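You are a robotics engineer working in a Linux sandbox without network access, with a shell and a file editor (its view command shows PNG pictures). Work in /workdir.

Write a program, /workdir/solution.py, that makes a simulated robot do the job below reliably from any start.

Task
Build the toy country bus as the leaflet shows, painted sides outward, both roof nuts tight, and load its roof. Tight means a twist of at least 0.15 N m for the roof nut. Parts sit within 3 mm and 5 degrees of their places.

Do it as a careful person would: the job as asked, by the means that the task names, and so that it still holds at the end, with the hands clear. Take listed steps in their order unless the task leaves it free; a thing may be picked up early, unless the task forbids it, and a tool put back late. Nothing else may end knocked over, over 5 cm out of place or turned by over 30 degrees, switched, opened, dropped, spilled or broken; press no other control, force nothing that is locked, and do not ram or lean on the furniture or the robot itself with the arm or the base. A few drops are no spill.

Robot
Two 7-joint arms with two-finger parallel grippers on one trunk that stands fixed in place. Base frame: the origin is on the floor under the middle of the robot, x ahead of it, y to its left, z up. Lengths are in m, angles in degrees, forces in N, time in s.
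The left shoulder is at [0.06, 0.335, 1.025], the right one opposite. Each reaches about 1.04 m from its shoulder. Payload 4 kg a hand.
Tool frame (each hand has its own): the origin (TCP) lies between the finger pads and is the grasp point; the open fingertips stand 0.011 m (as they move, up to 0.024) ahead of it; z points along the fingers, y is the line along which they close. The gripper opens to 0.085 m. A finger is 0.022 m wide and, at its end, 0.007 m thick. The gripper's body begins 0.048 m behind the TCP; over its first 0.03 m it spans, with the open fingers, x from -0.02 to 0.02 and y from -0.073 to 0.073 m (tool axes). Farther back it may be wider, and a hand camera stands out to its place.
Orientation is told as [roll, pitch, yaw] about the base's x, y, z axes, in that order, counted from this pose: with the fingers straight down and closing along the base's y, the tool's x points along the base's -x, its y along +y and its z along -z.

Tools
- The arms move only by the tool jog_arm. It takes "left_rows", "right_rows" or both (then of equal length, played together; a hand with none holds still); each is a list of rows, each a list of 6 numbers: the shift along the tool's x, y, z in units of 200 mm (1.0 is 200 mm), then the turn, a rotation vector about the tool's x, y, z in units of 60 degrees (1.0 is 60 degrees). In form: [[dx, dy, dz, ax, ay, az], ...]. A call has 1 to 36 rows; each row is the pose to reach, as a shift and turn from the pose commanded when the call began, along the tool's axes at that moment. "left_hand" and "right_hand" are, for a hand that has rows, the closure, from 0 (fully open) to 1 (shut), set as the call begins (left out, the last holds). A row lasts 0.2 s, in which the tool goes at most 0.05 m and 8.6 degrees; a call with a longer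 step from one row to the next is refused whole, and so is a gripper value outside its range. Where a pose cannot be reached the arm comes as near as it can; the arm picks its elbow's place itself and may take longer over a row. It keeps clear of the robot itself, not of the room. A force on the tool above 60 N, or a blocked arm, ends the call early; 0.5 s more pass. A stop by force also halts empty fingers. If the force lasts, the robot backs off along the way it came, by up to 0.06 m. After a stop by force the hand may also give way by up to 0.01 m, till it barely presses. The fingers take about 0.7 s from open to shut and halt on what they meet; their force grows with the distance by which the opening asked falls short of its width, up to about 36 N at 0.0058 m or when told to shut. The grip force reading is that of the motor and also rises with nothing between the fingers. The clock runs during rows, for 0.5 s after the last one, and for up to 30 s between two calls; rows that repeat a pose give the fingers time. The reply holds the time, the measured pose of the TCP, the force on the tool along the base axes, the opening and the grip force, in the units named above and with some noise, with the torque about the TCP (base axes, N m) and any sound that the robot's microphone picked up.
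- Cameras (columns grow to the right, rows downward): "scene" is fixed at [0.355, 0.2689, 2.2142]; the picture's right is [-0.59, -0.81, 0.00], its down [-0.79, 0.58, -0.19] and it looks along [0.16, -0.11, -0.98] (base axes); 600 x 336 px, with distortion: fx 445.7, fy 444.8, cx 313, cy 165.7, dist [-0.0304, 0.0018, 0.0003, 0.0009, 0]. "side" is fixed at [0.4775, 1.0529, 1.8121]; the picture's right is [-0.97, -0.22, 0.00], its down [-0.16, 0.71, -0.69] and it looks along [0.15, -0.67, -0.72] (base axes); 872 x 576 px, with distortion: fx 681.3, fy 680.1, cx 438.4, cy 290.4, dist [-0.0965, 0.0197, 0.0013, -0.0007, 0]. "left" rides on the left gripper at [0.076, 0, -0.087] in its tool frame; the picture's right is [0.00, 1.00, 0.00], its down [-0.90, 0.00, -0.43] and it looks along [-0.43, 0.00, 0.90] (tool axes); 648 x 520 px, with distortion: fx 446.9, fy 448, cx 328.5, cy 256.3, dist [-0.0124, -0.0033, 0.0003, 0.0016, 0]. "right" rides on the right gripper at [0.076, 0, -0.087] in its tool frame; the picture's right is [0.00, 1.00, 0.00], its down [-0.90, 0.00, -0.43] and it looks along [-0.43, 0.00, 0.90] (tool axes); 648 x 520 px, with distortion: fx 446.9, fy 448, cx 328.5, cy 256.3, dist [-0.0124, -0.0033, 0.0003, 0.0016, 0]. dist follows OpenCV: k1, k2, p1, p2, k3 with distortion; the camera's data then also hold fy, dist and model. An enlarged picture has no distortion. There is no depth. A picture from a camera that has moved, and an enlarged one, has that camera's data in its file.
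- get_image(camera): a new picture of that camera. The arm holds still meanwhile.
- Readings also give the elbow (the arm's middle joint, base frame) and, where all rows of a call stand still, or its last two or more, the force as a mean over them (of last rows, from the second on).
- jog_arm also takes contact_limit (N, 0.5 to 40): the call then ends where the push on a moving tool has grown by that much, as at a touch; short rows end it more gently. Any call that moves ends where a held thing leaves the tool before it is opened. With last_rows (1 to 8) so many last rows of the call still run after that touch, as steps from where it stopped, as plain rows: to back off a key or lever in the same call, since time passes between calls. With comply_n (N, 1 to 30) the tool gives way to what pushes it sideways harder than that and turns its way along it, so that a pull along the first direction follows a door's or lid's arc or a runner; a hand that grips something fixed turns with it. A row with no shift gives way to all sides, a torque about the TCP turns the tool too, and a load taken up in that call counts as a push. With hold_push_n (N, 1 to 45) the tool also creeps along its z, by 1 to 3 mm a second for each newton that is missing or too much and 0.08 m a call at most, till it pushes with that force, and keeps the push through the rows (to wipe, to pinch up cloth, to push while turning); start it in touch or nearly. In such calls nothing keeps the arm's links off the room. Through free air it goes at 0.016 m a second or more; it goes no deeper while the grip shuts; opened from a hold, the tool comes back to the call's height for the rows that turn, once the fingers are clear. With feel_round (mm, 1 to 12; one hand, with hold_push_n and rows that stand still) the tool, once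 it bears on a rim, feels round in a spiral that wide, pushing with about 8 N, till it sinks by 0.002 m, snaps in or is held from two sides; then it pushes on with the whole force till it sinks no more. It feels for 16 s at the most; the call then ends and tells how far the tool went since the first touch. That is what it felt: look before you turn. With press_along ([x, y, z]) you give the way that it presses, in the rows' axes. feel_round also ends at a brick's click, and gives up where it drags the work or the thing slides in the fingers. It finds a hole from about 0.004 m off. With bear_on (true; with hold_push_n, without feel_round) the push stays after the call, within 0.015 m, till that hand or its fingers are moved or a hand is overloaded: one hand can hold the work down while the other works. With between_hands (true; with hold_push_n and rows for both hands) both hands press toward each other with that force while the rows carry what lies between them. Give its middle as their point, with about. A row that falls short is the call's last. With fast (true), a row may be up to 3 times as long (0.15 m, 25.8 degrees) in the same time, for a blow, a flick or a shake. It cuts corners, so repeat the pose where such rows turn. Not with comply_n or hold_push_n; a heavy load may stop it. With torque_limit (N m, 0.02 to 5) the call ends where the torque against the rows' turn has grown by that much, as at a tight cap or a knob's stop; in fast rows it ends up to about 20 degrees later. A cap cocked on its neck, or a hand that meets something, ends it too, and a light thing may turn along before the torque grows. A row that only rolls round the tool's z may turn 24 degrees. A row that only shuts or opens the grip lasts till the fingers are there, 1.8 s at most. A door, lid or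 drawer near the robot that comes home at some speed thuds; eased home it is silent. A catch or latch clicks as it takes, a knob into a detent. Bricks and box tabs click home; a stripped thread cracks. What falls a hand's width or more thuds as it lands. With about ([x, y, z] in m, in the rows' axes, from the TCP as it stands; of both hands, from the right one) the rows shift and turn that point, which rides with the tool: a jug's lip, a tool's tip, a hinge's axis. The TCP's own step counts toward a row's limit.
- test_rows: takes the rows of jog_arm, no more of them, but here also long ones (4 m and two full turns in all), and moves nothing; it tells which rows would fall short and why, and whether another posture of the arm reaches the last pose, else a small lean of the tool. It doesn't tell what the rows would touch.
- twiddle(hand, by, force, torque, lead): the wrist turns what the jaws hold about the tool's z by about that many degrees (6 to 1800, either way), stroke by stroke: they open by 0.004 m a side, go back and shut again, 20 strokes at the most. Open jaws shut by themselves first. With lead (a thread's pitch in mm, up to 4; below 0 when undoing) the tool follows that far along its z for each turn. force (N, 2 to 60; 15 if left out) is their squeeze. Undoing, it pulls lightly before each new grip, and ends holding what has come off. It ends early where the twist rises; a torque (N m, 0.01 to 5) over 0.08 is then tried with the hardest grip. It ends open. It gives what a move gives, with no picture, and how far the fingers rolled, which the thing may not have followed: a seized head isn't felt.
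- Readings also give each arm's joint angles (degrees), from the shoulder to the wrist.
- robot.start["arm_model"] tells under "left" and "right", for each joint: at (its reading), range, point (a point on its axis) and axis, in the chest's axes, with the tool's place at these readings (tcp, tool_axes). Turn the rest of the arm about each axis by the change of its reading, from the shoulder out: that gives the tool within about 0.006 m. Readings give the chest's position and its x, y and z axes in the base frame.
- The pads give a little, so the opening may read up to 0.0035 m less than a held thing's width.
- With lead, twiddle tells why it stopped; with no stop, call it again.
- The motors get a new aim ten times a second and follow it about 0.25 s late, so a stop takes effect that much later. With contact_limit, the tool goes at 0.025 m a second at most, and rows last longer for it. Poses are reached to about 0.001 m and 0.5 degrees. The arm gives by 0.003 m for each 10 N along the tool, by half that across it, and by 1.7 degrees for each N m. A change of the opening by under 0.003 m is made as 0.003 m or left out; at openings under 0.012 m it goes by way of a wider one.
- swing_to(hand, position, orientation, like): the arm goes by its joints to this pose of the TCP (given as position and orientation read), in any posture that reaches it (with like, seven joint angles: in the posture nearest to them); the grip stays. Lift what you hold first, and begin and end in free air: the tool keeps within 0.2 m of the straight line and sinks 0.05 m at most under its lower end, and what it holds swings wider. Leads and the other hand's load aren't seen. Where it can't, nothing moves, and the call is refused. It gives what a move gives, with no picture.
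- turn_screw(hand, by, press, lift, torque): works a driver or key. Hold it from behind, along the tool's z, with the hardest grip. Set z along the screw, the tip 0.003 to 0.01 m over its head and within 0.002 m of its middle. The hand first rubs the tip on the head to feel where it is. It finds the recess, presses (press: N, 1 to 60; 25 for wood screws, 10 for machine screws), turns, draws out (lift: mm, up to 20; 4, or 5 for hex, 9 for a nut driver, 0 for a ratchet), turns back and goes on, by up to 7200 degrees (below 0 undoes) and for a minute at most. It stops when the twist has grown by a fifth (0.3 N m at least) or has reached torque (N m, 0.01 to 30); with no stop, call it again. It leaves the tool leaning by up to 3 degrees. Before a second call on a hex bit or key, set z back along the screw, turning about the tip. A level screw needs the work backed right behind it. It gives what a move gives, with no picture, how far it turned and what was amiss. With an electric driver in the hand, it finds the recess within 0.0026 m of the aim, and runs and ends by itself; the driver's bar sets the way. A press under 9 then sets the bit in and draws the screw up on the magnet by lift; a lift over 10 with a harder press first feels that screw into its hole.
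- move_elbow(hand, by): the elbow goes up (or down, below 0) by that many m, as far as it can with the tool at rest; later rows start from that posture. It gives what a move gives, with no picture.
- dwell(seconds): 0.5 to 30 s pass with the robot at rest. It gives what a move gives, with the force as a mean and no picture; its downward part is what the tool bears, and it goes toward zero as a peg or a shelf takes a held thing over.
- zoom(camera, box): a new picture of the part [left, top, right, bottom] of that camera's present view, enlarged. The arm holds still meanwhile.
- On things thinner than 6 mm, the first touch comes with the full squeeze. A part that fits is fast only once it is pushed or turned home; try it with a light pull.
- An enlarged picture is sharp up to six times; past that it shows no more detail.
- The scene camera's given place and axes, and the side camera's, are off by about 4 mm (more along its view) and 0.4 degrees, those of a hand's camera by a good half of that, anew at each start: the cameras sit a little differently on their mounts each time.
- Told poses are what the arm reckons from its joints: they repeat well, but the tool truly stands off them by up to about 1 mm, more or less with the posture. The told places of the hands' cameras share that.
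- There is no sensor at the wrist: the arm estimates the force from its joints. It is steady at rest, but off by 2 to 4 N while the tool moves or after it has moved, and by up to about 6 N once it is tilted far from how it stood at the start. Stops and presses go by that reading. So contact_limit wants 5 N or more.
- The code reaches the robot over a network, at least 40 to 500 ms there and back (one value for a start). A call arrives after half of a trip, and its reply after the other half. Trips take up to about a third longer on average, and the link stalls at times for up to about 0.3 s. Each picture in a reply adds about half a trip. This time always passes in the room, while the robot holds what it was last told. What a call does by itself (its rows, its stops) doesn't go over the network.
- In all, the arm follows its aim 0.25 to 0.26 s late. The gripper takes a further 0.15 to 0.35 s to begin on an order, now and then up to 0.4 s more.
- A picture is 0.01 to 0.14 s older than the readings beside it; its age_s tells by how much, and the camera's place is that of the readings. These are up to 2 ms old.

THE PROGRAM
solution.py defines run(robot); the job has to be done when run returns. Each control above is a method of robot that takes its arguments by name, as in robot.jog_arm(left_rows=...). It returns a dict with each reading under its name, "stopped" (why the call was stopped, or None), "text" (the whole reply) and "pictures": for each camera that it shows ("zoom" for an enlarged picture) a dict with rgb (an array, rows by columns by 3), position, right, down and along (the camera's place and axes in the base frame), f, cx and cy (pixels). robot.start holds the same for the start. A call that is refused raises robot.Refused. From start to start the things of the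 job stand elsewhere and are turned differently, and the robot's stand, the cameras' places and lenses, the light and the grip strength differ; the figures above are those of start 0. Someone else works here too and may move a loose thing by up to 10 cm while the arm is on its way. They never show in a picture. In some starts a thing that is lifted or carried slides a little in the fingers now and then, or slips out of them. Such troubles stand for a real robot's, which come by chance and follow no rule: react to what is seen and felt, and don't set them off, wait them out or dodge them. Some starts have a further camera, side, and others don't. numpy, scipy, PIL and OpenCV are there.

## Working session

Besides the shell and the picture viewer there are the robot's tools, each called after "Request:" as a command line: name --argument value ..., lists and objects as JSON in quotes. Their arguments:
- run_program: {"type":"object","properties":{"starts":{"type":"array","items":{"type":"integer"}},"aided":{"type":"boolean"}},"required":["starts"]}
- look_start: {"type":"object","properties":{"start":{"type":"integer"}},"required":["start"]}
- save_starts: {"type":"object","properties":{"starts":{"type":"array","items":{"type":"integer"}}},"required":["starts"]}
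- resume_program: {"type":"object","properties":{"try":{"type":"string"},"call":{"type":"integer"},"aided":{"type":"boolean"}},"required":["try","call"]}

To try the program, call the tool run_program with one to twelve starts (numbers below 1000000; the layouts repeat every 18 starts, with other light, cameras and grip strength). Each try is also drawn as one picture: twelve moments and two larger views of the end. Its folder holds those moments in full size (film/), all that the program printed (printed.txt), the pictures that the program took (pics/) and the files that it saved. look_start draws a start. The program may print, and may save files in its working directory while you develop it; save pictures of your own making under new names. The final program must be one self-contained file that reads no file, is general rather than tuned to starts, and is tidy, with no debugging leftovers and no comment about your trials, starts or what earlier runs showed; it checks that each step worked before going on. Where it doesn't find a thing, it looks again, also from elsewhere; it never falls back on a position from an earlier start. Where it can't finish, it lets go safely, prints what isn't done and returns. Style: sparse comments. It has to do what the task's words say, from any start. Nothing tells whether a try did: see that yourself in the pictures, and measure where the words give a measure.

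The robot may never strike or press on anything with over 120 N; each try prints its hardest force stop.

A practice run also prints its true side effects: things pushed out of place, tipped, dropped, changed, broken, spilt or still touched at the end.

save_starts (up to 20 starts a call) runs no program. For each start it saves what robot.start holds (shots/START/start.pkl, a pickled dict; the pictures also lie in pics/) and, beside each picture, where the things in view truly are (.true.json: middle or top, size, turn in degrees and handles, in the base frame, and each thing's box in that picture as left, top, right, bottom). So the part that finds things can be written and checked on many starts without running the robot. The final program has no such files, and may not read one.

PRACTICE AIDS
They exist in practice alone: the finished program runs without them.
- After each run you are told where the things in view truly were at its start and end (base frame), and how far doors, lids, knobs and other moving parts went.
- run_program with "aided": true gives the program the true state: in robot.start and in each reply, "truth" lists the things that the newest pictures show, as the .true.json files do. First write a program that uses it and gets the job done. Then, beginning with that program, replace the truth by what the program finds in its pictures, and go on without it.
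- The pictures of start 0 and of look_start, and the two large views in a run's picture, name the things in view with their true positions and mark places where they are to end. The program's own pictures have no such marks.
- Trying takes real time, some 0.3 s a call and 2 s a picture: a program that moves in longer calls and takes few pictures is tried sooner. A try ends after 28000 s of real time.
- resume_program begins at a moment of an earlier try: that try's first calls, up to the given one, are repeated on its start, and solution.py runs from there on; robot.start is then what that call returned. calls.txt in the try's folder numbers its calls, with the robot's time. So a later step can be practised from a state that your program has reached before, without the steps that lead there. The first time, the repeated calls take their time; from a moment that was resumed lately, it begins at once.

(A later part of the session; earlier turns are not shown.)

```bash
cd /workdir; cat src/p0_head.py src/p1_shapes.py src/p2_models.py
```

```text
"""Builds the toy country bus: finds the parts with the hand cameras, fits them in the
leaflet's order, tightens the roof nuts and loads the roof."""
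import collections
import contextlib
import functools
import itertools

import cv2
import numpy as np
from numpy.linalg import inv
from scipy.ndimage import gaussian_filter
from scipy.spatial import ConvexHull
from scipy.spatial.transform import Rotation

MM = 1e-3
UP = np.array([0.0, 0.0, 1.0])
HANDS = ('left', 'right')


# ---------------------------------------------------------------- frames

def unit(v):
    v = np.asarray(v, float)
    return v / np.maximum(np.linalg.norm(v, axis=-1, keepdims=True), 1e-12)


def frame(position=(0, 0, 0), axes=None):
    T = np.eye(4)
    T[:3, 3] = position
    if axes is not None:
        T[:3, :3] = axes
    return T


def turn(axis, degrees):
    return frame(axes=Rotation.from_euler(axis, degrees, degrees=True).as_matrix())


def upright(x, y, z, yaw):
    return frame((x, y, z)) @ turn('z', yaw)


def raised(T, height):
    return frame(height * UP) @ T


def apply(T, points):
    return np.asarray(points) @ T[:3, :3].T + T[:3, 3]


def twist(step):
    return frame(step[:3], Rotation.from_rotvec(step[3:]).as_matrix())


def untwist(T):
    return np.r_[T[:3, 3], Rotation.from_matrix(T[:3, :3]).as_rotvec()]


def gap(A, B):
    """Distance (m) and angle (degrees) between two poses."""
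    step = untwist(inv(A) @ B)
    return np.linalg.norm(step[:3]), np.degrees(np.linalg.norm(step[3:]))


def yaw_of(T):
    return np.degrees(np.arctan2(T[1, 0], T[0, 0]))


def wrap(degrees):
    return (degrees + 180) % 360 - 180


def spread(mm, degrees):
    return np.r_[np.ones(3) * mm * MM, np.radians(np.ones(3) * degrees)]


# ---------------------------------------------------------------- shapes (given in mm)

class Solid:
    """A convex piece. A decal is a flat patch of paint that faces one way."""

    def __init__(self, points, paint=None, bevel=0.0, decal=None):
        self.points = points = np.array(points, float) * MM
        self.paint, self.bevel, self.decal = paint, bevel * MM, decal
        self.hull = hull = ConvexHull(points)
        self.planes, face = np.unique(hull.equations.round(6) + 0.0, axis=0, return_inverse=True)
        self.edges = [(*points[np.delete(corners, k)], self.planes[face[i], :3], self.planes[face[j], :3])
                      for i, corners in enumerate(hull.simplices)
                      for k, j in enumerate(hull.neighbors[i]) if face[i] < face[j]]
        self.middle = (points.min(0) + points.max(0)) / 2
        self.radius = np.linalg.norm(points - self.middle, axis=1).max()

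    def holds(self, points):
        return (points @ self.planes[:, :3].T + self.planes[:, 3]).max(-1) < 0

    def moved(self, T):
        return Solid(apply(T, self.points) / MM, self.paint, self.bevel / MM,
                     None if self.decal is None else T[:3, :3] @ self.decal)

    def scatter(self, spacing):
        """Points strewn over the surface, with their normals."""
        chance = np.random.default_rng(1)
        corners = self.points[self.hull.simplices]
        area = np.linalg.norm(np.cross(corners[:, 1] - corners[:, 0], corners[:, 2] - corners[:, 0]), axis=1) / 2
        face = np.searchsorted(area.cumsum(), np.arange(0.5 * spacing ** 2, area.sum(), spacing ** 2))
        shares = chance.dirichlet((1, 1, 1), len(face))
        return np.einsum('ij,ijk->ik', shares, corners[face]), self.hull.equations[face, :3]

    def sample(self, spacing):
        """Points along the edges and, more thinly, on the faces."""
        edges = [np.linspace(a, b, int(np.linalg.norm(b - a) / spacing) + 2)[1:-1] for a, b, _, _ in self.edges]
        return np.vstack([self.points, self.scatter(2 * spacing)[0], *edges])


def box(x, y, z, paint=None, bevel=0.0, decal=None):
    x, y, z = [(-s, s) if np.isscalar(s) else s for s in (x, y, z)]
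    return Solid(list(itertools.product(x, y, z)), paint, bevel, decal)


def lathe(centre, profile, paint=None, axis=2, sides=16, decal=None):
    """A body turned about an axis, from (place along the axis, radius) pairs."""
    angles = (np.arange(sides) + 0.5) * 2 * np.pi / sides
    rings = [np.insert(np.c_[np.cos(angles), np.sin(angles)] * r + centre, axis, h, axis=1) for h, r in profile]
    return Solid(np.vstack(rings), paint, decal=decal)


def disc(centre, z, radius, paint):
    return lathe(centre, [(z, radius), (z + 0.05, radius)], paint, sides=20, decal=(0, 0, 1))


def peg(x, y, z):
    return lathe((x, y), [(z, 3), (z + 7.5, 3), (z + 9, 1.6)], 'peg', sides=12)


def stud(z):
    return lathe((0, 0), [(z, 2.95), (z + 15, 2.95), (z + 16, 2.0)], 'brass', sides=12)


class Shape:
    """Solids in a part's own frame: x to the bus's rear, z up, origin between its holes.

    mark is the paint that tells the part's front from its back."""

    def __init__(self, solids, spacing=2.5, mark=None, is_round=False):
        self.solids, self.mark, self.is_round = solids, mark, is_round
        self.body = [s for s in solids if s.decal is None]
        self.points = np.vstack([s.points for s in self.body])
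        self.middle = (self.points.min(0) + self.points.max(0)) / 2
        self.radius = np.linalg.norm(self.points - self.middle, axis=1).max()
        rows = []
        for owner, solid in enumerate(self.body + [s for s in solids if s.decal is not None]):
            for a, b, n1, n2 in solid.edges:
                a, b = np.array([a, b]) + np.outer((1, -1), unit(b - a)) * 0.7 * solid.bevel
                length = np.linalg.norm(b - a)
                if solid.decal is not None:
                    if max(n1 @ solid.decal, n2 @ solid.decal) < 0.99:
                        continue
                    n1 = n2 = np.array(solid.decal, float)
                count = max(1, int(length / (spacing * MM)) - 1)
                inset = solid.bevel * (n1 + n2) / (1 + n1 @ n2)
                smooth = solid.decal is None and n1 @ n2 > 0.85
                for k in range(count):
                    rows.append(np.r_[a + (b - a) * (k + 1) / (count + 1) - inset, unit(b - a), n1, n2,
                                      solid.bevel, smooth, min(1.0, length / (spacing * MM)), owner])
        self.edge = np.array(rows)

    def skin(self):
        """Points on the outer surface, their normals and their paints."""
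        spacing = np.sqrt(ConvexHull(self.points).area / 900)
        points, normals, paints = [], [], []
        for solid in filter(lambda s: s.paint, self.solids):
            p, n = solid.scatter(spacing)
            bare = ~np.any([other.holds(p + 0.025 * MM * n) for other in self.solids], axis=0)
            points, normals, paints = points + [p[bare]], normals + [n[bare]], paints + [solid.paint] * bare.sum()
        return np.vstack(points), np.vstack(normals), np.array(paints)

    def cloud(self):
        return np.vstack([solid.sample(5 * MM) for solid in self.body])

    def centre(self):
        """The centre of mass."""
        return np.average([s.points.mean(0) for s in self.body], 0, [s.hull.volume for s in self.body])

    def rests(self):
        """The poses in which the shape lies still over the origin, the upright one first."""
        planes = np.unique(ConvexHull(self.points).equations.round(4) + 0.0, axis=0)
        found = []
        for plane in planes[np.argsort(planes[:, 2])]:
            up = -unit(plane[:3])
            T = frame(axes=Rotation.align_vectors([UP], [up])[0].as_matrix())
            points = apply(T, self.points - self.centre)
            foot = points[points[:, 2] < points[:, 2].min() + 0.1 * MM]
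            margin = -ConvexHull(foot[:, :2], qhull_options='QJ').equations[:, 2].max()
            if margin > max(1.5 * MM, -0.04 * foot[0, 2]) and not (self.is_round and abs(up[1]) > 0.01):
                found.append(frame((*-apply(T, self.middle)[:2], -apply(T, self.points)[:, 2].min())) @ T)
        return found

    def rest_like(self, T):
        return max(self.rests, key=lambda rest: rest[2, :3] @ T[2, :3])

    def unrolled(self, T):
        """A round shape that doesn't stand is rolled about its axis until its y lies level."""
        if self.is_round and abs(T[2, 2]) < 0.995:
            return T @ turn('z', np.degrees(np.arctan2(T[2, 1], T[2, 0])))
        return T

    def laid(self, T, level):
        """The pose nearest to T in which the shape rests on that level."""
        rest = self.rest_like(T)
        tip = Rotation.align_vectors([UP], [T[:3, :3] @ rest[2, :3]])[0].as_matrix()
        T = frame(apply(T, self.middle), tip @ T[:3, :3]) @ frame(-self.middle)
        return raised(T, level + rest[2, 3] - T[2, 3])

    def misfit(self, T, goal):
        """How far the foot stands above its place at the most, and how far beside it."""
        if self.is_round:
            T = T @ turn('z', yaw_of(inv(T) @ goal))
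        foot = 0.8 * self.points[self.points[:, 2] < self.points[:, 2].min() + MM]
        off = apply(T, foot) - apply(goal, foot)
        return off[:, 2].max(), np.linalg.norm(off[:, :2], axis=1).max()

    def offset(self, T, U):
        """How far the shape's points lie apart in two poses at the most."""
        if self.is_round:
            T = T @ turn('z', yaw_of(inv(T) @ U))
        return np.linalg.norm(apply(T, self.points) - apply(U, self.points), axis=1).max()

    def holds(self, points):
        return np.any([solid.holds(points) for solid in self.body], axis=0)

    def outline(self, eye):
        """Points, directions and weights of the edges that face an eye given in this frame."""
        centre, along, n1, n2 = np.split(self.edge[:, :12], 4, axis=1)
        bevel, smooth, weight, owner = self.edge[:, 12:].T
        ray = unit(eye - centre)
        face1, face2 = (ray * n1).sum(1), (ray * n2).sum(1)
        rim = (face1 > 0) != (face2 > 0)
        crease = (face1 > 0) & (face2 > 0) & (smooth == 0)
        outward = unit(np.cross(along, ray))
        outward *= np.sign((outward * (n1 + n2)).sum(1))[:, None]
        points = centre + bevel[:, None] * np.where(rim[:, None], outward, unit(n1 + n2))
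        keep = (rim | crease) & (np.abs((along * ray).sum(1)) < 0.97)
        keep[keep] = ~hidden(self.body, points[keep], eye, -0.15 * MM, owner[keep])
        facing = np.where(smooth, 1.0, np.minimum(np.maximum(face1, face2) / 0.25, 1.0))
        return points[keep], along[keep], (weight * facing * np.exp(-(crease * bevel) / MM))[keep]


def hidden(solids, points, eye, margin, owner=-1):
    """Which points have one of the solids between them and the eye."""
    ray = eye - points
    reach = unit(ray)
    blocked = np.zeros(len(points), bool)
    for k, solid in enumerate(solids):
        offset = solid.middle - points
        miss = (offset ** 2).sum(1) - np.maximum((offset * reach).sum(1), 0) ** 2
        near = np.flatnonzero((miss < (solid.radius + 2 * abs(margin)) ** 2) & ~blocked & (owner != k))
        if len(near):
            room = margin - solid.planes[:, 3] - points[near] @ solid.planes[:, :3].T
            rate = ray[near] @ solid.planes[:, :3].T
            t = room / np.where(np.abs(rate) < 1e-12, 1e-12, rate)
            enter = np.where(rate <= -1e-12, t, 0).max(1)
            leave = np.where(rate > -1e-12, t, 1).min(1)
            blocked[near] = enter < leave
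    return blocked


SEAT_X = dict(green=-45.5, orange=-3.5, purple=38.5, teal=80.5)
SCREEN_X, TAIL_X, BOARD_X, BOARD_Y = -84.5, 122.5, 19.0, 45.0
DECK_PEGS = ([(-158.6, -20), (-158.6, 20), (-135.6, 0), (-108.6, 0), (155.5, 14), (155.5, 38)]
             + [(x, y) for x in (SCREEN_X, TAIL_X) for y in (-30, 30)]
             + [(x, y) for x in SEAT_X.values() for y in (-22, 22)]
             + [(BOARD_X + x, y) for x in (-74.5, 74.5) for y in (-BOARD_Y, BOARD_Y)])
ROOF_PEGS = [(-122, -25), (-122, 25), (-58, 22), (-34, 22), (-58, -22), (-34, -22),
             (2, 24), (26, 24), (12, -22), (66, 0)]
ROOF_HOLES, ROOF_TOP = (-96.7, 110.3), 8.5


# The leaflet's steps: each part with what it stands on and its place there (mm, degrees).
STEPS = [('bonnet', 'chassis', (-122.1, 0, 0, 0)), ('grille', 'chassis', (-158.6, 0, 0, 0)),
         ('tailboard', 'chassis', (TAIL_X, 0, 0, 0)), ('windscreen', 'chassis', (SCREEN_X, 0, 0, 0)),
         *[(f'{paint} seat', 'chassis', (x, 0, 0, 0)) for paint, x in SEAT_X.items()],
         ('board', 'chassis', (BOARD_X, BOARD_Y, 0, 180)), ('board', 'chassis', (BOARD_X, -BOARD_Y, 0, 0)),
         ('roof', 'chassis', (SCREEN_X - ROOF_HOLES[0], 0, 88, 0)),
         *[('nut', 'roof', (x, 0, ROOF_TOP, 0)) for x in ROOF_HOLES],
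         ('ladder', 'chassis', (155.5, 26, 0, 0)), ('crest', 'roof', (-122.2, 0, ROOF_TOP, 0)),
         ('wheel', 'roof', (66.2, 0, ROOF_TOP, 0)), ('churn', 'roof', (12.1, -22, ROOF_TOP, 0)),
         ('suitcase', 'roof', (14.1, 24, ROOF_TOP, 0)), ('oranges', 'roof', (-46, 22, ROOF_TOP, 0)),
         ('sack', 'roof', (-46, -22, ROOF_TOP, 0))]
LOCKED_IN = [k for k, (kind, _, _) in enumerate(STEPS) if kind.split()[-1] in ('tailboard', 'windscreen', 'seat', 'board', 'nut')]
HOLES = {'board': (74.5, 0, 0), 'crest': (0, 25, 0)}
ALIKE_BOTH_WAYS = ('bonnet', 'ladder', 'suitcase', 'oranges', 'sack')


def seat(paint):
    return Shape([box(13, 37, (0, 19.7), paint), box((5, 13), 37, (19.7, 49.5), paint, 2.0)])


def make_shapes():
    arch = [(28, 28), (24.2, 35.2), (14, 39.3), (0, 40.5)]
    shapes = {
        'chassis': Shape(
            [box((-167.2, 168.2), 52, (-11.5, 0), 'wood'), box((-160, 150), 35, (-30, -12), 'black')]
            + [lathe((x, -28), [(s * 55.5, 19.5), (s * 58, 22), (s * 66, 22), (s * 68, 19.5)], 'black', axis=1, sides=24)
               for x in (-123, 74.5) for s in (-1, 1)]
            + [peg(x, y, 0) for x, y in DECK_PEGS], spacing=3.0),
        'bonnet': Shape([box(28, 28, (0, 28), 'red'), Solid([(x, s * y, z) for x in (-27.7, 27.7) for s in (-1, 1) for y, z in arch], 'red')]),
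        'grille': Shape([box(7, 34, (0, 42), 'grey'), box((-17, -7), 44.7, (0.7, 9.5), 'black', 1.5)]
                        + [lathe((y, 28.5), [(-8.7, 6), (-7, 6)], 'yellow', axis=0) for y in (-23.5, 23.5)]),
        'windscreen': Shape(
            [box(8, 50, (0, 44), 'yellow'), box(6, 50, (78, 88), 'yellow', 1.0), stud(88),
             lathe((-22, 32), [(8, 12), (12, 12)], 'black', axis=0)]
            + [box(5, y, (44, 78), 'yellow', 1.0) for y in ((-50, -40), (40, 50))] + [box(4.5, 3, (44, 78), 'yellow', 1.0)],
            mark='black'),
        'tailboard': Shape([box(8, 50, (0, 88), 'blue'), stud(88),
                            box((8, 8.05), 44, (8, 80), 'not blue', decal=(1, 0, 0))], mark='not blue'),
        'board': Shape([box(93.5, 6, (0, 22), 'cream'),
                        box(92, (-6.05, -6), (1, 21), 'not cream', decal=(0, -1, 0))], mark='not cream'),
        'roof': Shape(
            [box((-130, 129.4), 56, (0, ROOF_TOP), 'cream')] + [box((-72.7, 86.7), y, (ROOF_TOP, 22.6), 'red', 1.0) for y in ((-55.7, -49.6), (49.6, 55.7))]
            + [peg(x, y, ROOF_TOP) for x, y in ROOF_PEGS] + [disc((x, 0), ROOF_TOP, 3.7, 'black') for x in ROOF_HOLES], spacing=3.0),
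        'nut': Shape([lathe((0, 0), [(2.5, 13), (12, 13)], 'brass', sides=12), lathe((0, 0), [(0, 7), (2.5, 7)], 'black'),
                      disc((0, 0), 12, 3.4, 'black')], is_round=True),
        'ladder': Shape([box(11, 20, (0, 11.5), 'red')]
                        + [box(4, y, (10.5, 103.3), 'red', 0.8) for y in ((-19, -13), (13, 19))]
                        + [box(3, 14, (z - 2.5, z + 2.5), 'cream', 1.0) for z in (30.5, 52, 73.2, 94.5)]),
        'crest': Shape([box(6, 42, (0, 22), 'green'),
                        box((-6.05, -6), 40, (2, 20), 'not green', decal=(-1, 0, 0))], mark='not green'),
        'wheel': Shape([lathe((0, 0), [(0, 22), (14, 22)], 'black', sides=24),
                        disc((0, 0), 14, 12.6, 'yellow'), disc((0, 0), 14.05, 3.5, 'black')], is_round=True),
        'churn': Shape([lathe((0, 0), [(0, 13.6), (28.5, 13.6), (32.5, 12.6), (37, 9)], 'grey', sides=20),
                        lathe((0, 0), [(37, 9.3), (42.9, 9.3)], 'grey', sides=20)], is_round=True),
        'suitcase': Shape([box(23.6, 9.8, (0, 34), 'brown')]
                          + [box(x, 10.3, (2, 34.4), 'cream') for x in ((-16, -12), (12, 16))]),
        'oranges': Shape([box(21, 16, (0, 21.2), 'peg')]
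                         + [lathe((x, y), [(22, 6.2), (24.9, 5.5), (27.1, 3.5), (28.2, 0.6)], 'orange', sides=12)
                            for x in (-13, 0, 13) for y in (-7, 7)]),
        'sack': Shape([box(21, 14, (0, 13), 'tan'), box(24.3, 17, (11.3, 30.5), 'tan', 8.0)]
                      + [box(17, y, (31, 31.05), 'green', decal=(0, 0, 1)) for y in ((-6.5, -3.5), (3.5, 6.5))]),
        'table': Shape([box(350, 550, (-30, 0), 'table')], spacing=8.0),
        'leaflet': Shape([Solid([(x, y, z) for x in (-210, 210) for y, z in ((0, 0), (0, 5), (148, 262), (151, 260))], 'paper'),
                          box(210, (5, 190), (0, 3))], spacing=6.0),
    }
    shapes.update({f'{paint} seat': seat(paint) for paint in SEAT_X})
    return shapes


SHAPES = make_shapes()
```

```bash
cd /workdir; cat src/p3_fit.py src/p4_arm.py
```

```text
# ---------------------------------------------------------------- pictures and edge fitting

Fit = collections.namedtuple('Fit', 'pose quality extent')


class View:
    """A picture, freed of distortion, with its camera's pose and the things that may block it."""

    def __init__(self, picture, mount=np.eye(4)):
        self.rgb = picture['rgb']
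        self.K = np.array([[picture['f'], 0, picture['cx']],
                           [0, picture.get('fy', picture['f']), picture['cy']], [0, 0, 1.0]])
        if 'dist' in picture:
            self.rgb = cv2.undistort(self.rgb, self.K, np.array(picture['dist'], float))
        axes = Rotation.from_matrix(np.c_[picture['right'], picture['down'], picture['along']])
        self.told = frame(picture['position'], axes.as_matrix())
        self.pose = self.told @ mount
        self.size = np.array(self.rgb.shape[1::-1])
        self.tone = self.rgb.astype(np.float32) + 40
        self.blockers = []

    @property
    def eye(self):
        return self.pose[:3, 3]

    def project(self, points):
        local = apply(inv(self.pose), points)
        return (local / np.maximum(local[..., 2:], 1e-3)) @ self.K[:2].T

    def cast(self, pixel, z):
        """Where a pixel's ray meets the level z."""
        ray = self.pose[:3, :3] @ np.linalg.solve(self.K, np.r_[pixel, 1])
        return self.eye + ray * (z - self.eye[2]) / min(ray[2], -1e-3)

    def sees(self, points, others=()):
        pixels = self.project(points)
        seen = ((pixels > 6) & (pixels < self.size - 7)).all(1)
        for shape, T in [*self.blockers, *others]:
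            back = inv(T)
            seen[seen] = ~hidden(shape.body, apply(back, points[seen]), apply(back, self.eye), 0.0)
        return seen


class Profiles:
    """Edge strength across a shape's outline in one view, and how the outline moves with the pose."""

    def __init__(self, view, shape, T, basis, sigma, others):
        points, along, weight = shape.outline(apply(inv(T), view.eye))
        points, along = apply(T, points), along @ T[:3, :3].T
        seen = view.sees(points, others)
        points, along, self.weight = points[seen], along[seen], weight[seen]
        self.points, self.count = points, len(points)
        if not self.count:
            return
        pixels = view.project(points)
        tangent = unit(view.project(points + 1e-4 * along) - pixels)
        normal = tangent @ np.array([[0, 1.0], [-1.0, 0]])
        shift = np.stack([((view.project(points + 1e-5 * axis) - pixels) * normal).sum(1) / 1e-5
                          for axis in basis[:3, :3].T], 1)
        self.J = np.c_[shift, np.cross(apply(inv(basis), points), shift)]
        self.doubt = np.median(np.linalg.norm(self.J * sigma, axis=1))
        self.step = max(0.5, self.doubt / 6)
        self.offsets = np.arange(-30, 31) * self.step
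        tone = cv2.GaussianBlur(view.tone, (0, 0), max(0.7, self.step))
        lines = 0
        for slide in (-1.5, 0, 1.5):
            grid = (pixels + slide * tangent)[:, None] + self.offsets[None, :, None] * normal[:, None]
            lines = lines + cv2.remap(tone, grid.astype(np.float32), None, cv2.INTER_LINEAR,
                                      borderMode=cv2.BORDER_REPLICATE) / 3
        rise = np.gradient(lines, axis=1) / min(self.step, 1.0)
        slope, contrast = np.linalg.norm(rise, axis=2), np.linalg.norm(rise / lines, axis=2)
        strength = contrast ** 2 / (contrast ** 2 + 0.04 ** 2)
        left, mid, right = slope[:, :-2], slope[:, 1:-1], slope[:, 2:]
        peak = (mid > left) & (mid >= right)
        self.peaks = np.pad(np.where(peak, strength[:, 1:-1], 0), ((0, 0), (1, 1)))
        bend = np.minimum(left - 2 * mid + right, -1e-9)
        self.places = self.offsets + np.pad(np.where(peak, (left - right) / (2 * bend), 0), ((0, 0), (1, 1))) * self.step

    def score(self, steps):
        blurred = cv2.GaussianBlur(self.peaks.astype(np.float32), (13, 1), 1.6)
        index = np.clip(np.rint(steps @ self.J.T / self.step).astype(int) + 30, 0, 60)
        return np.minimum(blurred, 0.25)[np.arange(self.count), index] @ self.weight

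    def pull(self, step, width):
        """For each sample, the offset to the edges near it and the trust in that."""
        miss = self.places - (self.J @ step)[:, None]
        share = self.peaks * np.exp(-0.5 * (miss / (width * self.step)) ** 2)
        total = share.sum(1)
        return (share * miss).sum(1) / np.maximum(total, 1e-9), total / (total + 0.15)


def fit(shape, T, views, sigma, others=(), axes=None):
    """Moves the pose T until the shape's edges lie on those in the views.

    sigma is the doubt in T along and about the axes (the base's if left out).
    Returns the pose, the share of the outline that found an edge, and how much of the outline shows."""
    chance = np.random.default_rng(0)
    basis = frame(apply(T, shape.middle), axes)
    total = np.zeros(6)
    for scale in (1.0, 0.35, 0.1, 0.0):
        now = basis @ twist(total) @ inv(basis) @ T
        centre = basis @ frame(total[:3])
        sets = [Profiles(view, shape, now, centre, sigma * scale, others) for view in views]
        sets = [s for s in sets if s.count > 4]
        if not sets:
            return Fit(T, 0.0, 0.0)
        step = np.zeros(6)
        if max(s.doubt for s in sets) > 0.8:
            steps = chance.normal(size=(2500, 6)) * sigma * scale
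            steps[0] = 0
            step = steps[np.argmax(sum(s.score(steps) for s in sets))]
        for width in (3.0, 2.5, 2.0, 1.5, 1.5, 1.5):
            H, g = np.diag(sigma ** -2.0), -(total + step) / sigma ** 2
            for s in sets:
                miss, trust = s.pull(step, width)
                w = trust * s.weight / (2.5 * s.step) ** 2 / (1 + s.weight.sum() / 30)
                H, g = H + s.J.T @ (s.J * w[:, None]), g + s.J.T @ (w * miss)
            step = step + np.linalg.solve(H, g)
        extent = sum(s.weight.sum() for s in sets)
        quality = sum(s.pull(step, 2.0)[1] @ s.weight for s in sets) / extent / 0.87
        total = np.r_[total[:3] + step[:3], untwist(twist(step) @ twist(total))[3:]]
    return Fit(basis @ twist(total) @ inv(basis) @ T, quality, extent)


# ---------------------------------------------------------------- the arms

DOWN = np.diag([-1.0, 1.0, -1.0, 1.0])
CAMERA = frame(np.array([75.8, 0, -86.75]) * MM) @ turn('y', -25.48) @ turn('z', 90)
WIDE = 85 * MM
UPPER_ARM, FOREARM, WRIST = 0.4208, 0.3143, 0.3095
STRETCH = UPPER_ARM + FOREARM - 5 * MM


class Trouble(Exception):
    """A step that did not work out."""


def tool_pose(position, yaw, lean=(0, 0)):
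    """The hand pointing down, rolled by yaw, then tipped by a level rotation vector (degrees)."""
    return twist(np.r_[position, np.radians(lean), 0]) @ turn('z', yaw) @ DOWN


def fingertip(width):
    """How far the fingertips stand ahead of the TCP at this opening."""
    return np.sqrt((57.15 * MM) ** 2 - (width / 2 - 5 * MM) ** 2) - 32.5 * MM


def open_pads():
    half, tip = 42.65, fingertip(85.3 * MM) / MM
    profile = [(10.85, tip - 37.1), (10.85, tip - 4), (10.3, tip - 2), (8.85, tip - 0.55), (6.85, tip)]
    return Shape([Solid([(s * x, side * (half + y), z) for x, z in profile for s in (-1, 1) for y in layer])
                  for side in (-1, 1) for layer in ((0, 1.5), (1.5, 6.7))], spacing=1.5)


@functools.lru_cache(None)
def gripper(millimetres):
    """The hand's solids in the tool frame at an opening."""
    h, t = millimetres / 2, fingertip(millimetres * MM) / MM
    links = [(11.0, [(h, t), (h + 7, t), (h + 7, t - 37.5), (h, t - 37.5)]),
             (7.5, [(h + 6, t - 6), (h + 13.5, t - 15), (h + 13.5, t - 38), (h + 6, t - 38)]),
             (14.5, [(h + 6, t - 36), (h + 15, t - 33), (h + 33, t - 41), (h + 33, t - 56), (h + 3, t - 50)]),
             (15.0, [(h + 34, t - 42), (h + 20, t - 50), (45, -96), (68, -96), (max(66, h + 34), -68)]),
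             (19.5, [(h + 2, t - 38), (h + 15, t - 38), (h + 15, t - 52), (22, -90), (4, -90), (h + 1, t - 48)])]
    fingers = [Solid([(s * x, side * y, z) for y, z in profile for s in (-1, 1)])
               for x, profile in links for side in (-1, 1)]
    camera = Solid([(x, y, z) for x, z in ((58, -93), (88, -80), (104, -110), (85, -140), (30, -140)) for y in (-19, 19)])
    return Shape(fingers + [
        box(22, 40, (-100, -47)), lathe((0, 0), [(-140, 41), (-76, 41)]), box((-58, -28), 19, (-126, -81)), camera,
        lathe((0, 0), [(-360, 50), (-140, 50)]), box((0, 90), 48, (-200, -133))], spacing=1000)


class Arm:
    def __init__(self, robot, hand):
        self.robot, self.hand = robot, hand
        self.side = 1 if hand == 'left' else -1
        self.shoulder = np.array(robot.start['chest position']) + robot.start['arm_model'][hand]['point'][1]
        self.note(robot.start)
        self.aim, self.readings = self.pose, 1
        self.mount, self.bias = np.eye(4), np.eye(4)
        self.held, self.span = None, None
        self.grip = self.first_grip = None

    def note(self, reply):
        turned = Rotation.from_euler('xyz', reply[f'{self.hand}_orientation'], degrees=True)
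        self.pose = frame(reply[f'{self.hand}_position'], turned.as_matrix()) @ DOWN
        self.width = reply[f'{self.hand}_gripper_width']
        self.roll = reply[f'{self.hand}_joint angles'][6]
        self.force = np.array(reply[f'{self.hand}_ft_force'])

    @property
    def tool(self):
        """The tool's pose as the camera's data tell it, which differs a little from the readings."""
        return self.pose @ self.bias

    def attitude(self, T):
        """The yaw and lean that tool_pose takes, with the yaw within the last joint's travel."""
        axis = np.cross(-UP, T[:3, 2])
        lean = unit(axis) * np.arctan2(np.linalg.norm(axis), -T[2, 2])
        middle = 180 + self.bearing(T) - (self.side * self.roll if T is self.aim else 0)
        yaw = yaw_of(twist(np.r_[0, 0, 0, -lean]) @ T @ DOWN)
        return middle + wrap(yaw - middle), np.degrees(lean[:2])

    def bearing(self, T):
        x, y, _ = T[:3, 3] - WRIST * T[:3, 2] - self.shoulder
        return np.degrees(np.arctan2(y, x))

    def slack(self, T):
        """How far the pose lies within this arm's reach (m); below zero it is out of reach."""
        reach = T[:3, 3] - WRIST * T[:3, 2] - self.shoulder
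        distance = np.linalg.norm(reach)
        slack = STRETCH - distance
        if slack < 0:
            return slack
        ahead = reach / distance
        along = (UPPER_ARM ** 2 - FOREARM ** 2 + distance ** 2) / (2 * distance)
        elbow = along * ahead + np.sqrt(max(UPPER_ARM ** 2 - along ** 2, 0)) * unit(UP - ahead[2] * ahead)
        bend = np.degrees(np.arccos(np.clip(unit(reach - elbow) @ T[:3, 2], -1, 1)))
        roll = abs(self.attitude(T)[0] - 180 - self.bearing(T))
        return min(slack, (110 - bend) * 3 * MM, (135 - roll) * 3 * MM, distance - 0.33)

    def ease(self, T):
        """The slack at a pose and at the height that it is entered from."""
        slack = self.slack(raised(T, 30 * MM))
        return min(slack, self.slack(T)) if slack > -15 * MM else slack

    def within(self, T):
        """The pose, drawn level toward the shoulder if it is too far off."""
        reach = T[:3, 3] - WRIST * T[:3, 2] - self.shoulder
        level = np.sqrt(max(STRETCH ** 2 - reach[2] ** 2, 0))
        return frame(unit(reach * (1, 1, 0)) * min(0, level - np.hypot(*reach[:2]))) @ T

    def viewpoint(self, eye, target):
        """The easiest pose that puts the camera at eye, looking at the target."""
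        along = unit(np.subtract(target, eye))
        right = unit(np.cross(along, (1, 0, 0.01)))
        camera = frame(eye, np.c_[right, np.cross(along, right), along])
        poses = [camera @ turn('z', roll) @ inv(CAMERA) for roll in range(0, 360, 15)]
        return max(poses, key=lambda T: min(self.slack(T), 30 * MM) + 0.002 * T[0, 0] - 0.03 * T[2, 2])

    def line(self, start, goal, step=45 * MM):
        """Poses from one to the other in steps that a row can take."""
        (yaw0, lean0), (yaw1, lean1) = self.attitude(start), self.attitude(goal)
        swing = np.hypot(yaw1 - yaw0, np.linalg.norm(lean1 - lean0))
        shift = goal[:3, 3] - start[:3, 3]
        count = int(max(np.linalg.norm(shift) / step, swing / 7.5)) + 1
        return [tool_pose(start[:3, 3] + s * shift, yaw0 + s * (yaw1 - yaw0), lean0 + s * (lean1 - lean0))
                for s in np.arange(1, count + 1) / count]

    def follow(self, poses, opening=None, **options):
        """Runs through the poses. Returns why it ended early, or None."""
        if opening is not None:
            options[f'{self.hand}_hand'] = float(np.clip(1 - opening / WIDE, 0, 1))
        count = next((k for k, T in enumerate(poses) if k == 36 or (k and gap(self.aim, T)[1] > 165)), len(poses))
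        rows = [(untwist(inv(self.aim) @ T) / np.repeat([0.2, np.pi / 3], 3)).tolist() for T in poses[:count]]
        reply = self.robot.jog_arm(**{f'{self.hand}_rows': rows}, **options)
        self.note(reply)
        stopped = reply['stopped'] or ('out of reach' if 'out of reach' in reply['text'] else None)
        if stopped:
            self.aim, self.readings = self.pose, 0
            return stopped
        self.aim = poses[count - 1]
        return self.follow(poses[count:], **options) if count < len(poses) else None

    def glide(self, goal, opening=None, step=45 * MM, **options):
        poses = self.line(self.aim, goal @ inv(self.bias), step)
        return self.follow([self.within(T) for T in poses], opening, **options)

    def settle(self):
        """In free air, draws the reckoned command toward the readings; a stop leaves it unsure."""
        self.readings += 1
        self.aim = self.aim @ twist(untwist(inv(self.aim) @ self.pose) * max(0.15, 1 / (self.readings + 0.3)))

    def jaws(self, opening):
        self.follow([self.aim], opening)
        return self.width

    def grips(self):
        return self.width > max(self.span - 5 * MM, 1.5 * MM)

    def tighten(self, torque, pitch):
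        """Turns what stands between the jaws clockwise: by how much, and whether the twist rose to the torque."""
        reply = self.robot.twiddle(hand=self.hand, by=1800, force=15, torque=torque, lead=pitch / MM)
        self.note(reply)
        self.aim, self.readings = self.pose, 0
        return reply['fingers rolled'], 'rose to the torque' in (reply['stopped'] or '')

    def picture(self):
        return self.robot.get_image(camera=self.hand)['pictures'][self.hand]

    def view(self, picture):
        """The picture as a view that knows where this hand was."""
        view = View(picture, self.mount)
        view.tool = view.told @ inv(CAMERA)
        view.blockers = [(Shape(gripper(round(self.width / MM)).body[:10], spacing=1000), view.tool)]
        return view

    def look(self):
        view = self.view(self.picture())
        self.bias = inv(self.pose) @ view.tool
        return view

    def calibrate(self, pictures):
        """Finds how the camera sits on its mount from where the open fingers show."""
        views = [View(picture) for picture in pictures]
        for view in views:
            view.pose = CAMERA
        shift = fit(open_pads(), np.eye(4), views, spread(1.9, 0.2)).pose
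        self.mount = inv(CAMERA) @ inv(shift) @ CAMERA
```

```bash
cd /workdir; cat src/p5_find.py
```

```text
# ---------------------------------------------------------------- finding things by colour and outline

# Hue, saturation and log brightness, in a picture balanced so that the table top reads TABLE_TONE,
# then the spreads of saturation, hue (as a distance in the colour plane) and brightness.
TABLE_TONE = np.array([0.84, 0.93, 1.0])
PAINTS = dict(
    table=(210, 0.16, -0.05, 0.05, 0.025, 0.3), shadow=(203, 0.13, -0.8, 0.04, 0.025, 0.35),
    red=(2, 0.6, 0.05, 0.13, 0.06, 0.5), orange=(25, 0.53, 0.15, 0.12, 0.06, 0.4),
    yellow=(45, 0.44, 0.1, 0.13, 0.05, 0.45), brass=(41, 0.45, -0.2, 0.11, 0.05, 0.55),
    wood=(31, 0.33, 0.25, 0.07, 0.04, 0.3), peg=(28, 0.43, -0.35, 0.1, 0.05, 0.55),
    tan=(44, 0.28, -0.05, 0.09, 0.05, 0.5), brown=(13, 0.39, -0.55, 0.1, 0.05, 0.55),
    green=(137, 0.37, -0.3, 0.12, 0.07, 0.55), teal=(186, 0.52, -0.25, 0.13, 0.05, 0.55),
    blue=(223, 0.55, -0.15, 0.11, 0.05, 0.6), purple=(270, 0.41, -0.35, 0.12, 0.06, 0.55),
    cream=(190, 0.035, 0.45, 0.05, 0.03, 0.3), paper=(25, 0.08, 0.35, 0.07, 0.04, 0.3),
    grey=(210, 0.06, 0.35, 0.045, 0.025, 0.3), black=(0, 0.02, -1.7, 0.18, 0.15, 0.5))


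def silhouette(view, shape, T, grow=0):
    mask = np.zeros(view.rgb.shape[:2], np.uint8)
    for solid in shape.body:
        pixels = np.clip(view.project(apply(T, solid.points)), -4000, 4000)
        cv2.fillConvexPoly(mask, cv2.convexHull(np.rint(pixels).astype(np.int32)), 1)
    return cv2.dilate(mask, np.ones((2 * grow + 1,) * 2, np.uint8)) > 0


def render(view, placed):
    """For each pixel, the distance to the nearest of the placed shapes and its paint there."""
    rays = unit(np.insert(np.indices(view.size).T, 2, 1, -1) @ (view.pose[:3, :3] @ inv(view.K)).T)
    depth, paints = np.full(rays.shape[:2], np.inf), np.full(rays.shape[:2], '', '<U9')
    for shape, T in placed:
        for solid in shape.solids:
            pixels = np.clip(view.project(apply(T, solid.points)), 0, view.size).astype(int)
            window = tuple(map(slice, pixels.min(0)[::-1], pixels.max(0)[::-1] + 1))
            normals = solid.planes[:, :3] @ T[:3, :3].T
            rate = rays[window] @ normals.T + 1e-12
            reach = (normals @ (T[:3, 3] - view.eye) - solid.planes[:, 3]) / rate
            enter, leave = np.where(rate < 0, reach, 0).max(-1), np.where(rate > 0, reach, np.inf).min(-1)
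            hit = enter < np.minimum(leave, depth[window])
            depth[window][hit], paints[window][hit] = enter[hit], solid.paint or 'paper'
    return depth, paints


def table_grid(table, step, inset=10 * MM):
    """Places on the table top, in rows from its near edge."""
    x, y, _ = SHAPES['table'].points.max(0) - inset
    return apply(table, np.stack(np.meshgrid(np.arange(-x, x, step), np.arange(-y, y, step), 0, indexing='ij'), -1)[:, :, 0])


def on_table(table, points, inset=0.0):
    return (np.abs(apply(inv(table), points)[..., :2]) < SHAPES['table'].points.max(0)[:2] - inset).all(-1)


class Colours:
    """How much each pixel of a view speaks for a paint rather than for the table or anything else."""

    def __init__(self, view, table):
        self.view = view
        self.open = np.ones(view.rgb.shape[:2], bool)
        for shape, T in view.blockers:
            self.open &= ~silhouette(view, shape, T, 3)
        self.ground = silhouette(view, SHAPES['table'], table)
        self.depth = np.full(self.open.size, np.inf)
        rgb = cv2.GaussianBlur(view.rgb.astype(np.float32), (0, 0), 0.8) + 4
        index, usable = self.index(table_grid(table, 8 * MM)[:50].reshape(-1, 3))
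        tones = np.log(rgb.reshape(-1, 3)[index[usable]])
        tones = np.c_[tones - tones.mean(1, keepdims=True), tones.mean(1) / 8]
        mode = max(tones[::20], key=lambda tone: (np.linalg.norm(tones - tone, axis=1) < 0.03).sum())
        mode = tones[np.linalg.norm(tones - mode, axis=1) < 0.04].mean(0)
        rgb *= TABLE_TONE / np.exp(mode[:3] + 8 * mode[3])
        value = rgb.max(2)
        self.chroma = (rgb @ np.exp(2j * np.pi * np.arange(3) / 3) / value).astype(np.complex64)
        self.value = np.log(value)
        self.plain = np.abs(self.chroma - TABLE_TONE @ np.exp(2j * np.pi * np.arange(3) / 3)) < 0.12
        self.rest = np.logaddexp(np.logaddexp(self.density('table') - 0.7, self.density('shadow') - 3), -2.0)
        self.maps = {}

    def offsets(self, paint):
        """How many spreads each pixel lies from a paint in saturation, hue and brightness."""
        hue, saturation, value, *widths = PAINTS[paint]
        off = self.chroma * np.exp(-1j * np.radians(hue)) - saturation
        return [d / w for d, w in zip((off.real, off.imag, self.value - value), widths)]

    def density(self, paint, slack=1.0):
        return -0.5 * sum((d / slack) ** 2 for d in self.offsets(paint)) - np.log(15.7 * slack ** 3 * np.prod(PAINTS[paint][3:]))

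    def expect(self, placed):
        """Takes known things as the background, so that what lies on them still shows."""
        depth, paints = render(self.view, placed)
        self.depth = depth.ravel()
        self.ground |= np.isfinite(depth)
        self.open &= self.ground
        for paint in set(np.unique(paints)) - {''}:
            region = cv2.dilate((paints == paint).astype(np.uint8), np.ones((5, 5), np.uint8)) > 0
            if paint in PAINTS and paint != 'paper':
                density = np.where(region, self.density(paint, 1.3) + 1, -np.inf)
                self.rest, self.plain = np.logaddexp(self.rest, density), self.plain | (density > -1)
            else:
                self.open &= ~region

    def evidence(self, paint):
        if paint not in self.maps:
            if paint.startswith('not '):
                odds = np.minimum(np.hypot(*self.offsets(paint[4:])[:2]) - 2.5, -np.log(np.exp(self.rest) - 0.13) / 2)
            else:
                odds = (self.density(paint) - self.rest) / 2
            self.maps[paint] = np.tanh(odds).ravel().astype(np.float32)
        return self.maps[paint]

    def index(self, points):
        """Each point's pixel, and whether that shows anything not yet accounted for."""
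        pixels = np.rint(self.view.project(points)).astype(int)
        inside = ((pixels >= 0) & (pixels < self.view.size)).all(-1)
        index = np.where(inside, pixels[..., 1] * self.view.size[0] + pixels[..., 0], 0)
        ahead = ((points - self.view.eye) ** 2).sum(-1) < (self.depth[index] + 3 * MM) ** 2
        return index, inside & ahead & self.open.ravel()[index]


def colour_score(sights, shape, rotation, places, count=None, only=None):
    """How well the paints agree with the views, for a shape turned so and put at each of the places.

    Returns the summed evidence and its mean."""
    points, normals, paints = shape.skin
    total, weight = np.zeros(len(places)), np.zeros(len(places))
    for sight in sights:
        eye = (sight.view.eye - places.mean(0)) @ rotation
        facing = (unit(eye - points) * normals).sum(1)
        keep = np.flatnonzero((facing > 0.1) & (paints == (only or paints)))
        stride = max(1, len(keep) // count) if count else 1
        keep = keep[::stride] if count else keep[~hidden(shape.body, points[keep], eye, -0.1 * MM)]
        index, usable = sight.index(places[:, None] + points[keep] @ rotation.T)
        share = usable * facing[keep] * stride / np.linalg.norm(eye) / (paints == (only or paints)).sum()
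        for paint in set(paints[keep]):
            columns = paints[keep] == paint
            total += (sight.evidence(paint)[index[:, columns]] * share[:, columns]).sum(1)
        weight += share.sum(1)
    return total, total / (weight + 0.2)


def apron_score(sights, shape, T):
    """How far the thing's surroundings look like bare table."""
    total, weight = 0.0, 40.0
    for sight in sights:
        ring = silhouette(sight.view, shape, T, 6) & ~silhouette(sight.view, shape, T, 2) & sight.open & sight.ground
        total, weight = total + sight.plain[ring].sum() * 2 - ring.sum(), weight + ring.sum()
    return total / weight


def mark_score(sights, shape, T):
    """How much better the shape's mark shows as it stands than turned half round."""
    ahead, behind = [colour_score(sights, shape, U[:3, :3], U[None, :3, 3], only=shape.mark)[1][0]
                     for U in (T, T @ turn('z', 180))]
    return ahead - behind


def hole_shade(views, shape, T, hole):
    """The brightness on the upper face where a pair of holes would show, over that beside them."""
    row = np.outer([-8, -1, 1, 8], unit(hole)) * MM + shape.points[:, 2].max() * UP
    shades = []
    for view, side in itertools.product(views, (1, -1)):
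        points = apply(T, row + np.multiply(hole, side * MM))
        if view.sees(points).all():
            u, v = np.rint(view.project(points)).astype(int).T
            tone = view.tone[v, u].mean(1)
            shades.append(tone[1:3].mean() / tone[::3].min())
    return np.median(shades or [1.0])


def suspects(sights, shape, rest, table, count):
    """The places on the table where the shape's chief paint shows most."""
    points, _, paints = shape.skin
    paint = max(sorted(set(paints)), key=list(paints).count)
    step = 4 * MM
    grid, heat = table_grid(table, step), 0
    for height in np.percentile(apply(rest, points[paints == paint])[:, 2], (35, 70, 97)):
        grid[..., 2] = height
        total, weight = 0, 0.5
        for sight in sights:
            index, usable = sight.index(grid)
            usable &= sight.ground.ravel()[index]
            total, weight = total + usable * (sight.evidence(paint)[index] + 1) / 2, weight + usable
        heat = heat + (total / weight) ** 2
    width = 0.3 * shape.radius / step
    heat = cv2.GaussianBlur(heat, (0, 0), width) - 0.8 * cv2.GaussianBlur(heat, (0, 0), 3 * width)
    for _ in range(count):
        best = np.unravel_index(heat.argmax(), heat.shape)
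        if heat[best] < 0.01:
            return
        yield grid[best] * (1, 1, 0)
        heat[np.linalg.norm(grid - grid[best], axis=2) < 0.8 * shape.radius] = 0


def sweep(sights, shape, T, step, yaws):
    """For each turn of the pose about its middle, the level shift at which the colours agree best."""
    offsets = np.array(list(itertools.product(np.arange(-5, 6) * step, np.arange(-5, 6) * step, [0])))
    middle = frame(apply(T, shape.middle))
    tries = []
    for yaw in yaws:
        U = middle @ turn('z', yaw) @ inv(middle) @ T
        sums, means = colour_score(sights, shape, U[:3, :3], offsets + U[:3, 3], 70)
        tries.append((sums.max(), means[sums.argmax()], frame(offsets[sums.argmax()]) @ U))
    return sorted(tries, key=lambda t: -t[0])


def rate(sights, shape, T, quality):
    """The merit of a pose, from the quality of its edges, its colours and its surroundings."""
    return quality + colour_score(sights, shape, T[:3, :3], T[None, :3, 3])[1][0] + 0.5 * apron_score(sights, shape, T)


def judge(sights, shape, T, others):
    """Fits a guessed pose on the table to the edges, and rates it."""
    views, step = [s.view for s in sights], max(3 * MM, shape.radius / 15)
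    doubt = np.r_[step, step, 1 * MM, np.radians([0.2, 0.2, 4])]
    T = fit(shape, T, views, doubt, others).pose
    T, quality, _ = fit(shape, T, views, doubt / 3, others)
    return rate(sights, shape, T, quality), T


def search(sights, shape, table, others, yaws=range(0, 360, 10)):
    """The likely poses of a shape that stands upright on the table, best first, with their merit."""
    rest = frame((*-shape.middle[:2], table[2, 3] - shape.points[:, 2].min()))
    step = max(2 * MM, shape.radius / 15)
    guesses = []
    for place in suspects(sights, shape, rest, table, 6):
        near = [s for s in sights if s.index(apply(frame(place) @ rest, shape.points))[1].any()]
        tries = sweep(near, shape, frame(place) @ rest, step, [0] if shape.is_round else yaws)
        flipped = [t for t in tries if gap(t[2], tries[0][2])[1] > 135]
        for _, score, T in tries[:1] + flipped[:1]:
            for share in (1, 0.5) if score > -0.2 else ():
                _, score, T = sweep(near, shape, T, share * step, np.arange(-2, 3) * 3 * share)[0]
            if on_table(table, apply(T, shape.middle)):
                guesses.append((score, T, near))
    guesses = sorted(guesses, key=lambda g: -g[0])[:6]
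    return sorted((judge(near, shape, T, others) for score, T, near in guesses if score > 0), key=lambda f: -f[0])


def blobs(sights, shape, relief, table):
    """The places, on the table or on top of things, where the shape's paints show in several views."""
    paints, step = list(shape.skin[2]), 5 * MM
    grid = table_grid(table, step, 0)[:, :, None] + np.arange(0.5, 40)[:, None] * step * UP
    low = relief.lift(grid[..., None, :]) > -40 * MM
    for paint in (p for p in sorted(set(paints)) if paints.count(p) > 0.15 * len(paints)):
        total, weight = 0, 0.7
        for sight in sights:
            index, usable = sight.index(grid[low])
            total, weight = total + usable * (sight.evidence(paint)[index] + 1) / 2, weight + usable
        heat = np.zeros(low.shape, np.float32)
        heat[low] = (total / weight) ** 3
        heat = gaussian_filter(heat, np.array([1, 1, 0.3]) * 0.25 * shape.radius / step)
        floor = 0.2 * heat.max()
        for _ in range(3):
            best = np.unravel_index(heat.argmax(), heat.shape)
            if heat[best] > floor:
                yield grid[best]
            heat[np.linalg.norm(grid - grid[best], axis=-1) < 0.8 * shape.radius] = 0


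def evolve(sights, shape, place, level):
    """Poses near a place in which the shape's colours agree with the views, bred from all its rests."""
    chance = np.random.default_rng(0)
    points, normals, paints = (column[::8] for column in shape.skin)
    points, corners = points - shape.middle, shape.points[ConvexHull(shape.points).vertices] - shape.middle
    turns = np.array([(turn('z', yaw) @ rest)[:3, :3] for rest in shape.rests for yaw in range(0, 360, 20)])
    middles = np.tile(place, (len(turns), 1))
    for scale in 0.72 ** np.arange(10):
        brood = 2400 // len(turns)
        steps = chance.normal(size=(len(turns), brood, 6)) * scale * np.repeat([3 * MM + 0.12 * shape.radius, 0.3], 3)
        steps[..., 3:5] *= chance.choice([0, 1], steps.shape[:2] + (1,))
        steps[:, 0] = 0
        R = Rotation.from_rotvec(steps[..., 3:].reshape(-1, 3)).as_matrix() @ np.repeat(turns, brood, 0)
        t = (middles[:, None] + steps[..., :3]).reshape(-1, 3)
        t[:, 2] = np.maximum(t[:, 2], level - (R[:, 2] @ corners.T).min(1))
        P, N, score = points @ R.swapaxes(1, 2) + t[:, None], normals @ R.swapaxes(1, 2), 0
        for sight in sights:
            index, usable = sight.index(P)
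            share = np.maximum(N @ unit(sight.view.eye - place), 0) * usable
            score += sum((sight.evidence(p)[index[:, paints == p]] * share[:, paints == p]).sum(1) for p in set(paints))
        best = score.reshape(-1, brood).argmax(1) + np.arange(len(turns)) * brood
        best = best[np.argsort(-score[best])[:max(8, 2 * len(best) // 3)]]
        turns, middles = R[best], t[best]
    return [(s, frame(m, axes) @ frame(-shape.middle)) for s, m, axes in zip(score[best], middles, turns)]


def judge_freely(sights, shape, T, level, others):
    """Like judge, for a shape that may lie askew. One that nearly rests on the table is laid there."""
    views = [s.view for s in sights]
    for mm, degrees in ((3, 8), (1.5, 4)):
        T, quality, _ = fit(shape, T, views, spread(mm, degrees), others)
    T = shape.unrolled(T)
    flat = shape.laid(T, level)
    sink = apply(T, shape.points)[:, 2] - apply(flat, shape.points)[:, 2]
    if np.abs(sink).max() < 4 * MM:
        merit, flat = judge(sights, shape, flat, others)
        return merit + 0.1, shape.laid(flat, level)
    height = apply(T, shape.points)[:, 2].min() - level
    return rate(sights, shape, T, quality) - (height < -3 * MM), T


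def search_freely(sights, shape, places, level, others, last):
    """The best pose of a shape that may lie any way up near one of the places, with its merit.

    Where the pictures leave a choice, it is taken to stand upright and to point as it last did."""
    guesses = sorted((guess for place in places for guess in evolve(sights, shape, place, level)), key=lambda g: -g[0])
    distinct = []
    for score, T in guesses:
        if score > 0.6 * guesses[0][0] and all(np.abs(np.abs(T[:3, :3].T @ U[:3, :3]) - np.eye(3)).max() > 0.25
                                               or gap(T, U)[0] > 2.2 * shape.radius for U in distinct):
            distinct.append(T)
    lengths, middle = np.ptp(shape.points, axis=0) ** 4, frame(shape.middle)
    best = (0, last)
    for T in [last] + distinct[:5]:
        T = judge_freely(sights, shape, T, level, others)[1]
        for flip in (np.eye(4), *(turn(axis, 180) for axis in 'xyz')):
            merit, U = judge_freely(sights, shape, T @ middle @ flip @ inv(middle), level, others)
            likeness = 0 if shape.is_round else np.average(np.diag(U[:3, :3].T @ last[:3, :3]), weights=lengths)
            merit += 0.12 * (U[2, 2] > 0.9) + 0.05 * likeness
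            best = max(best, (merit, U), key=lambda found: found[0])
    return best
```

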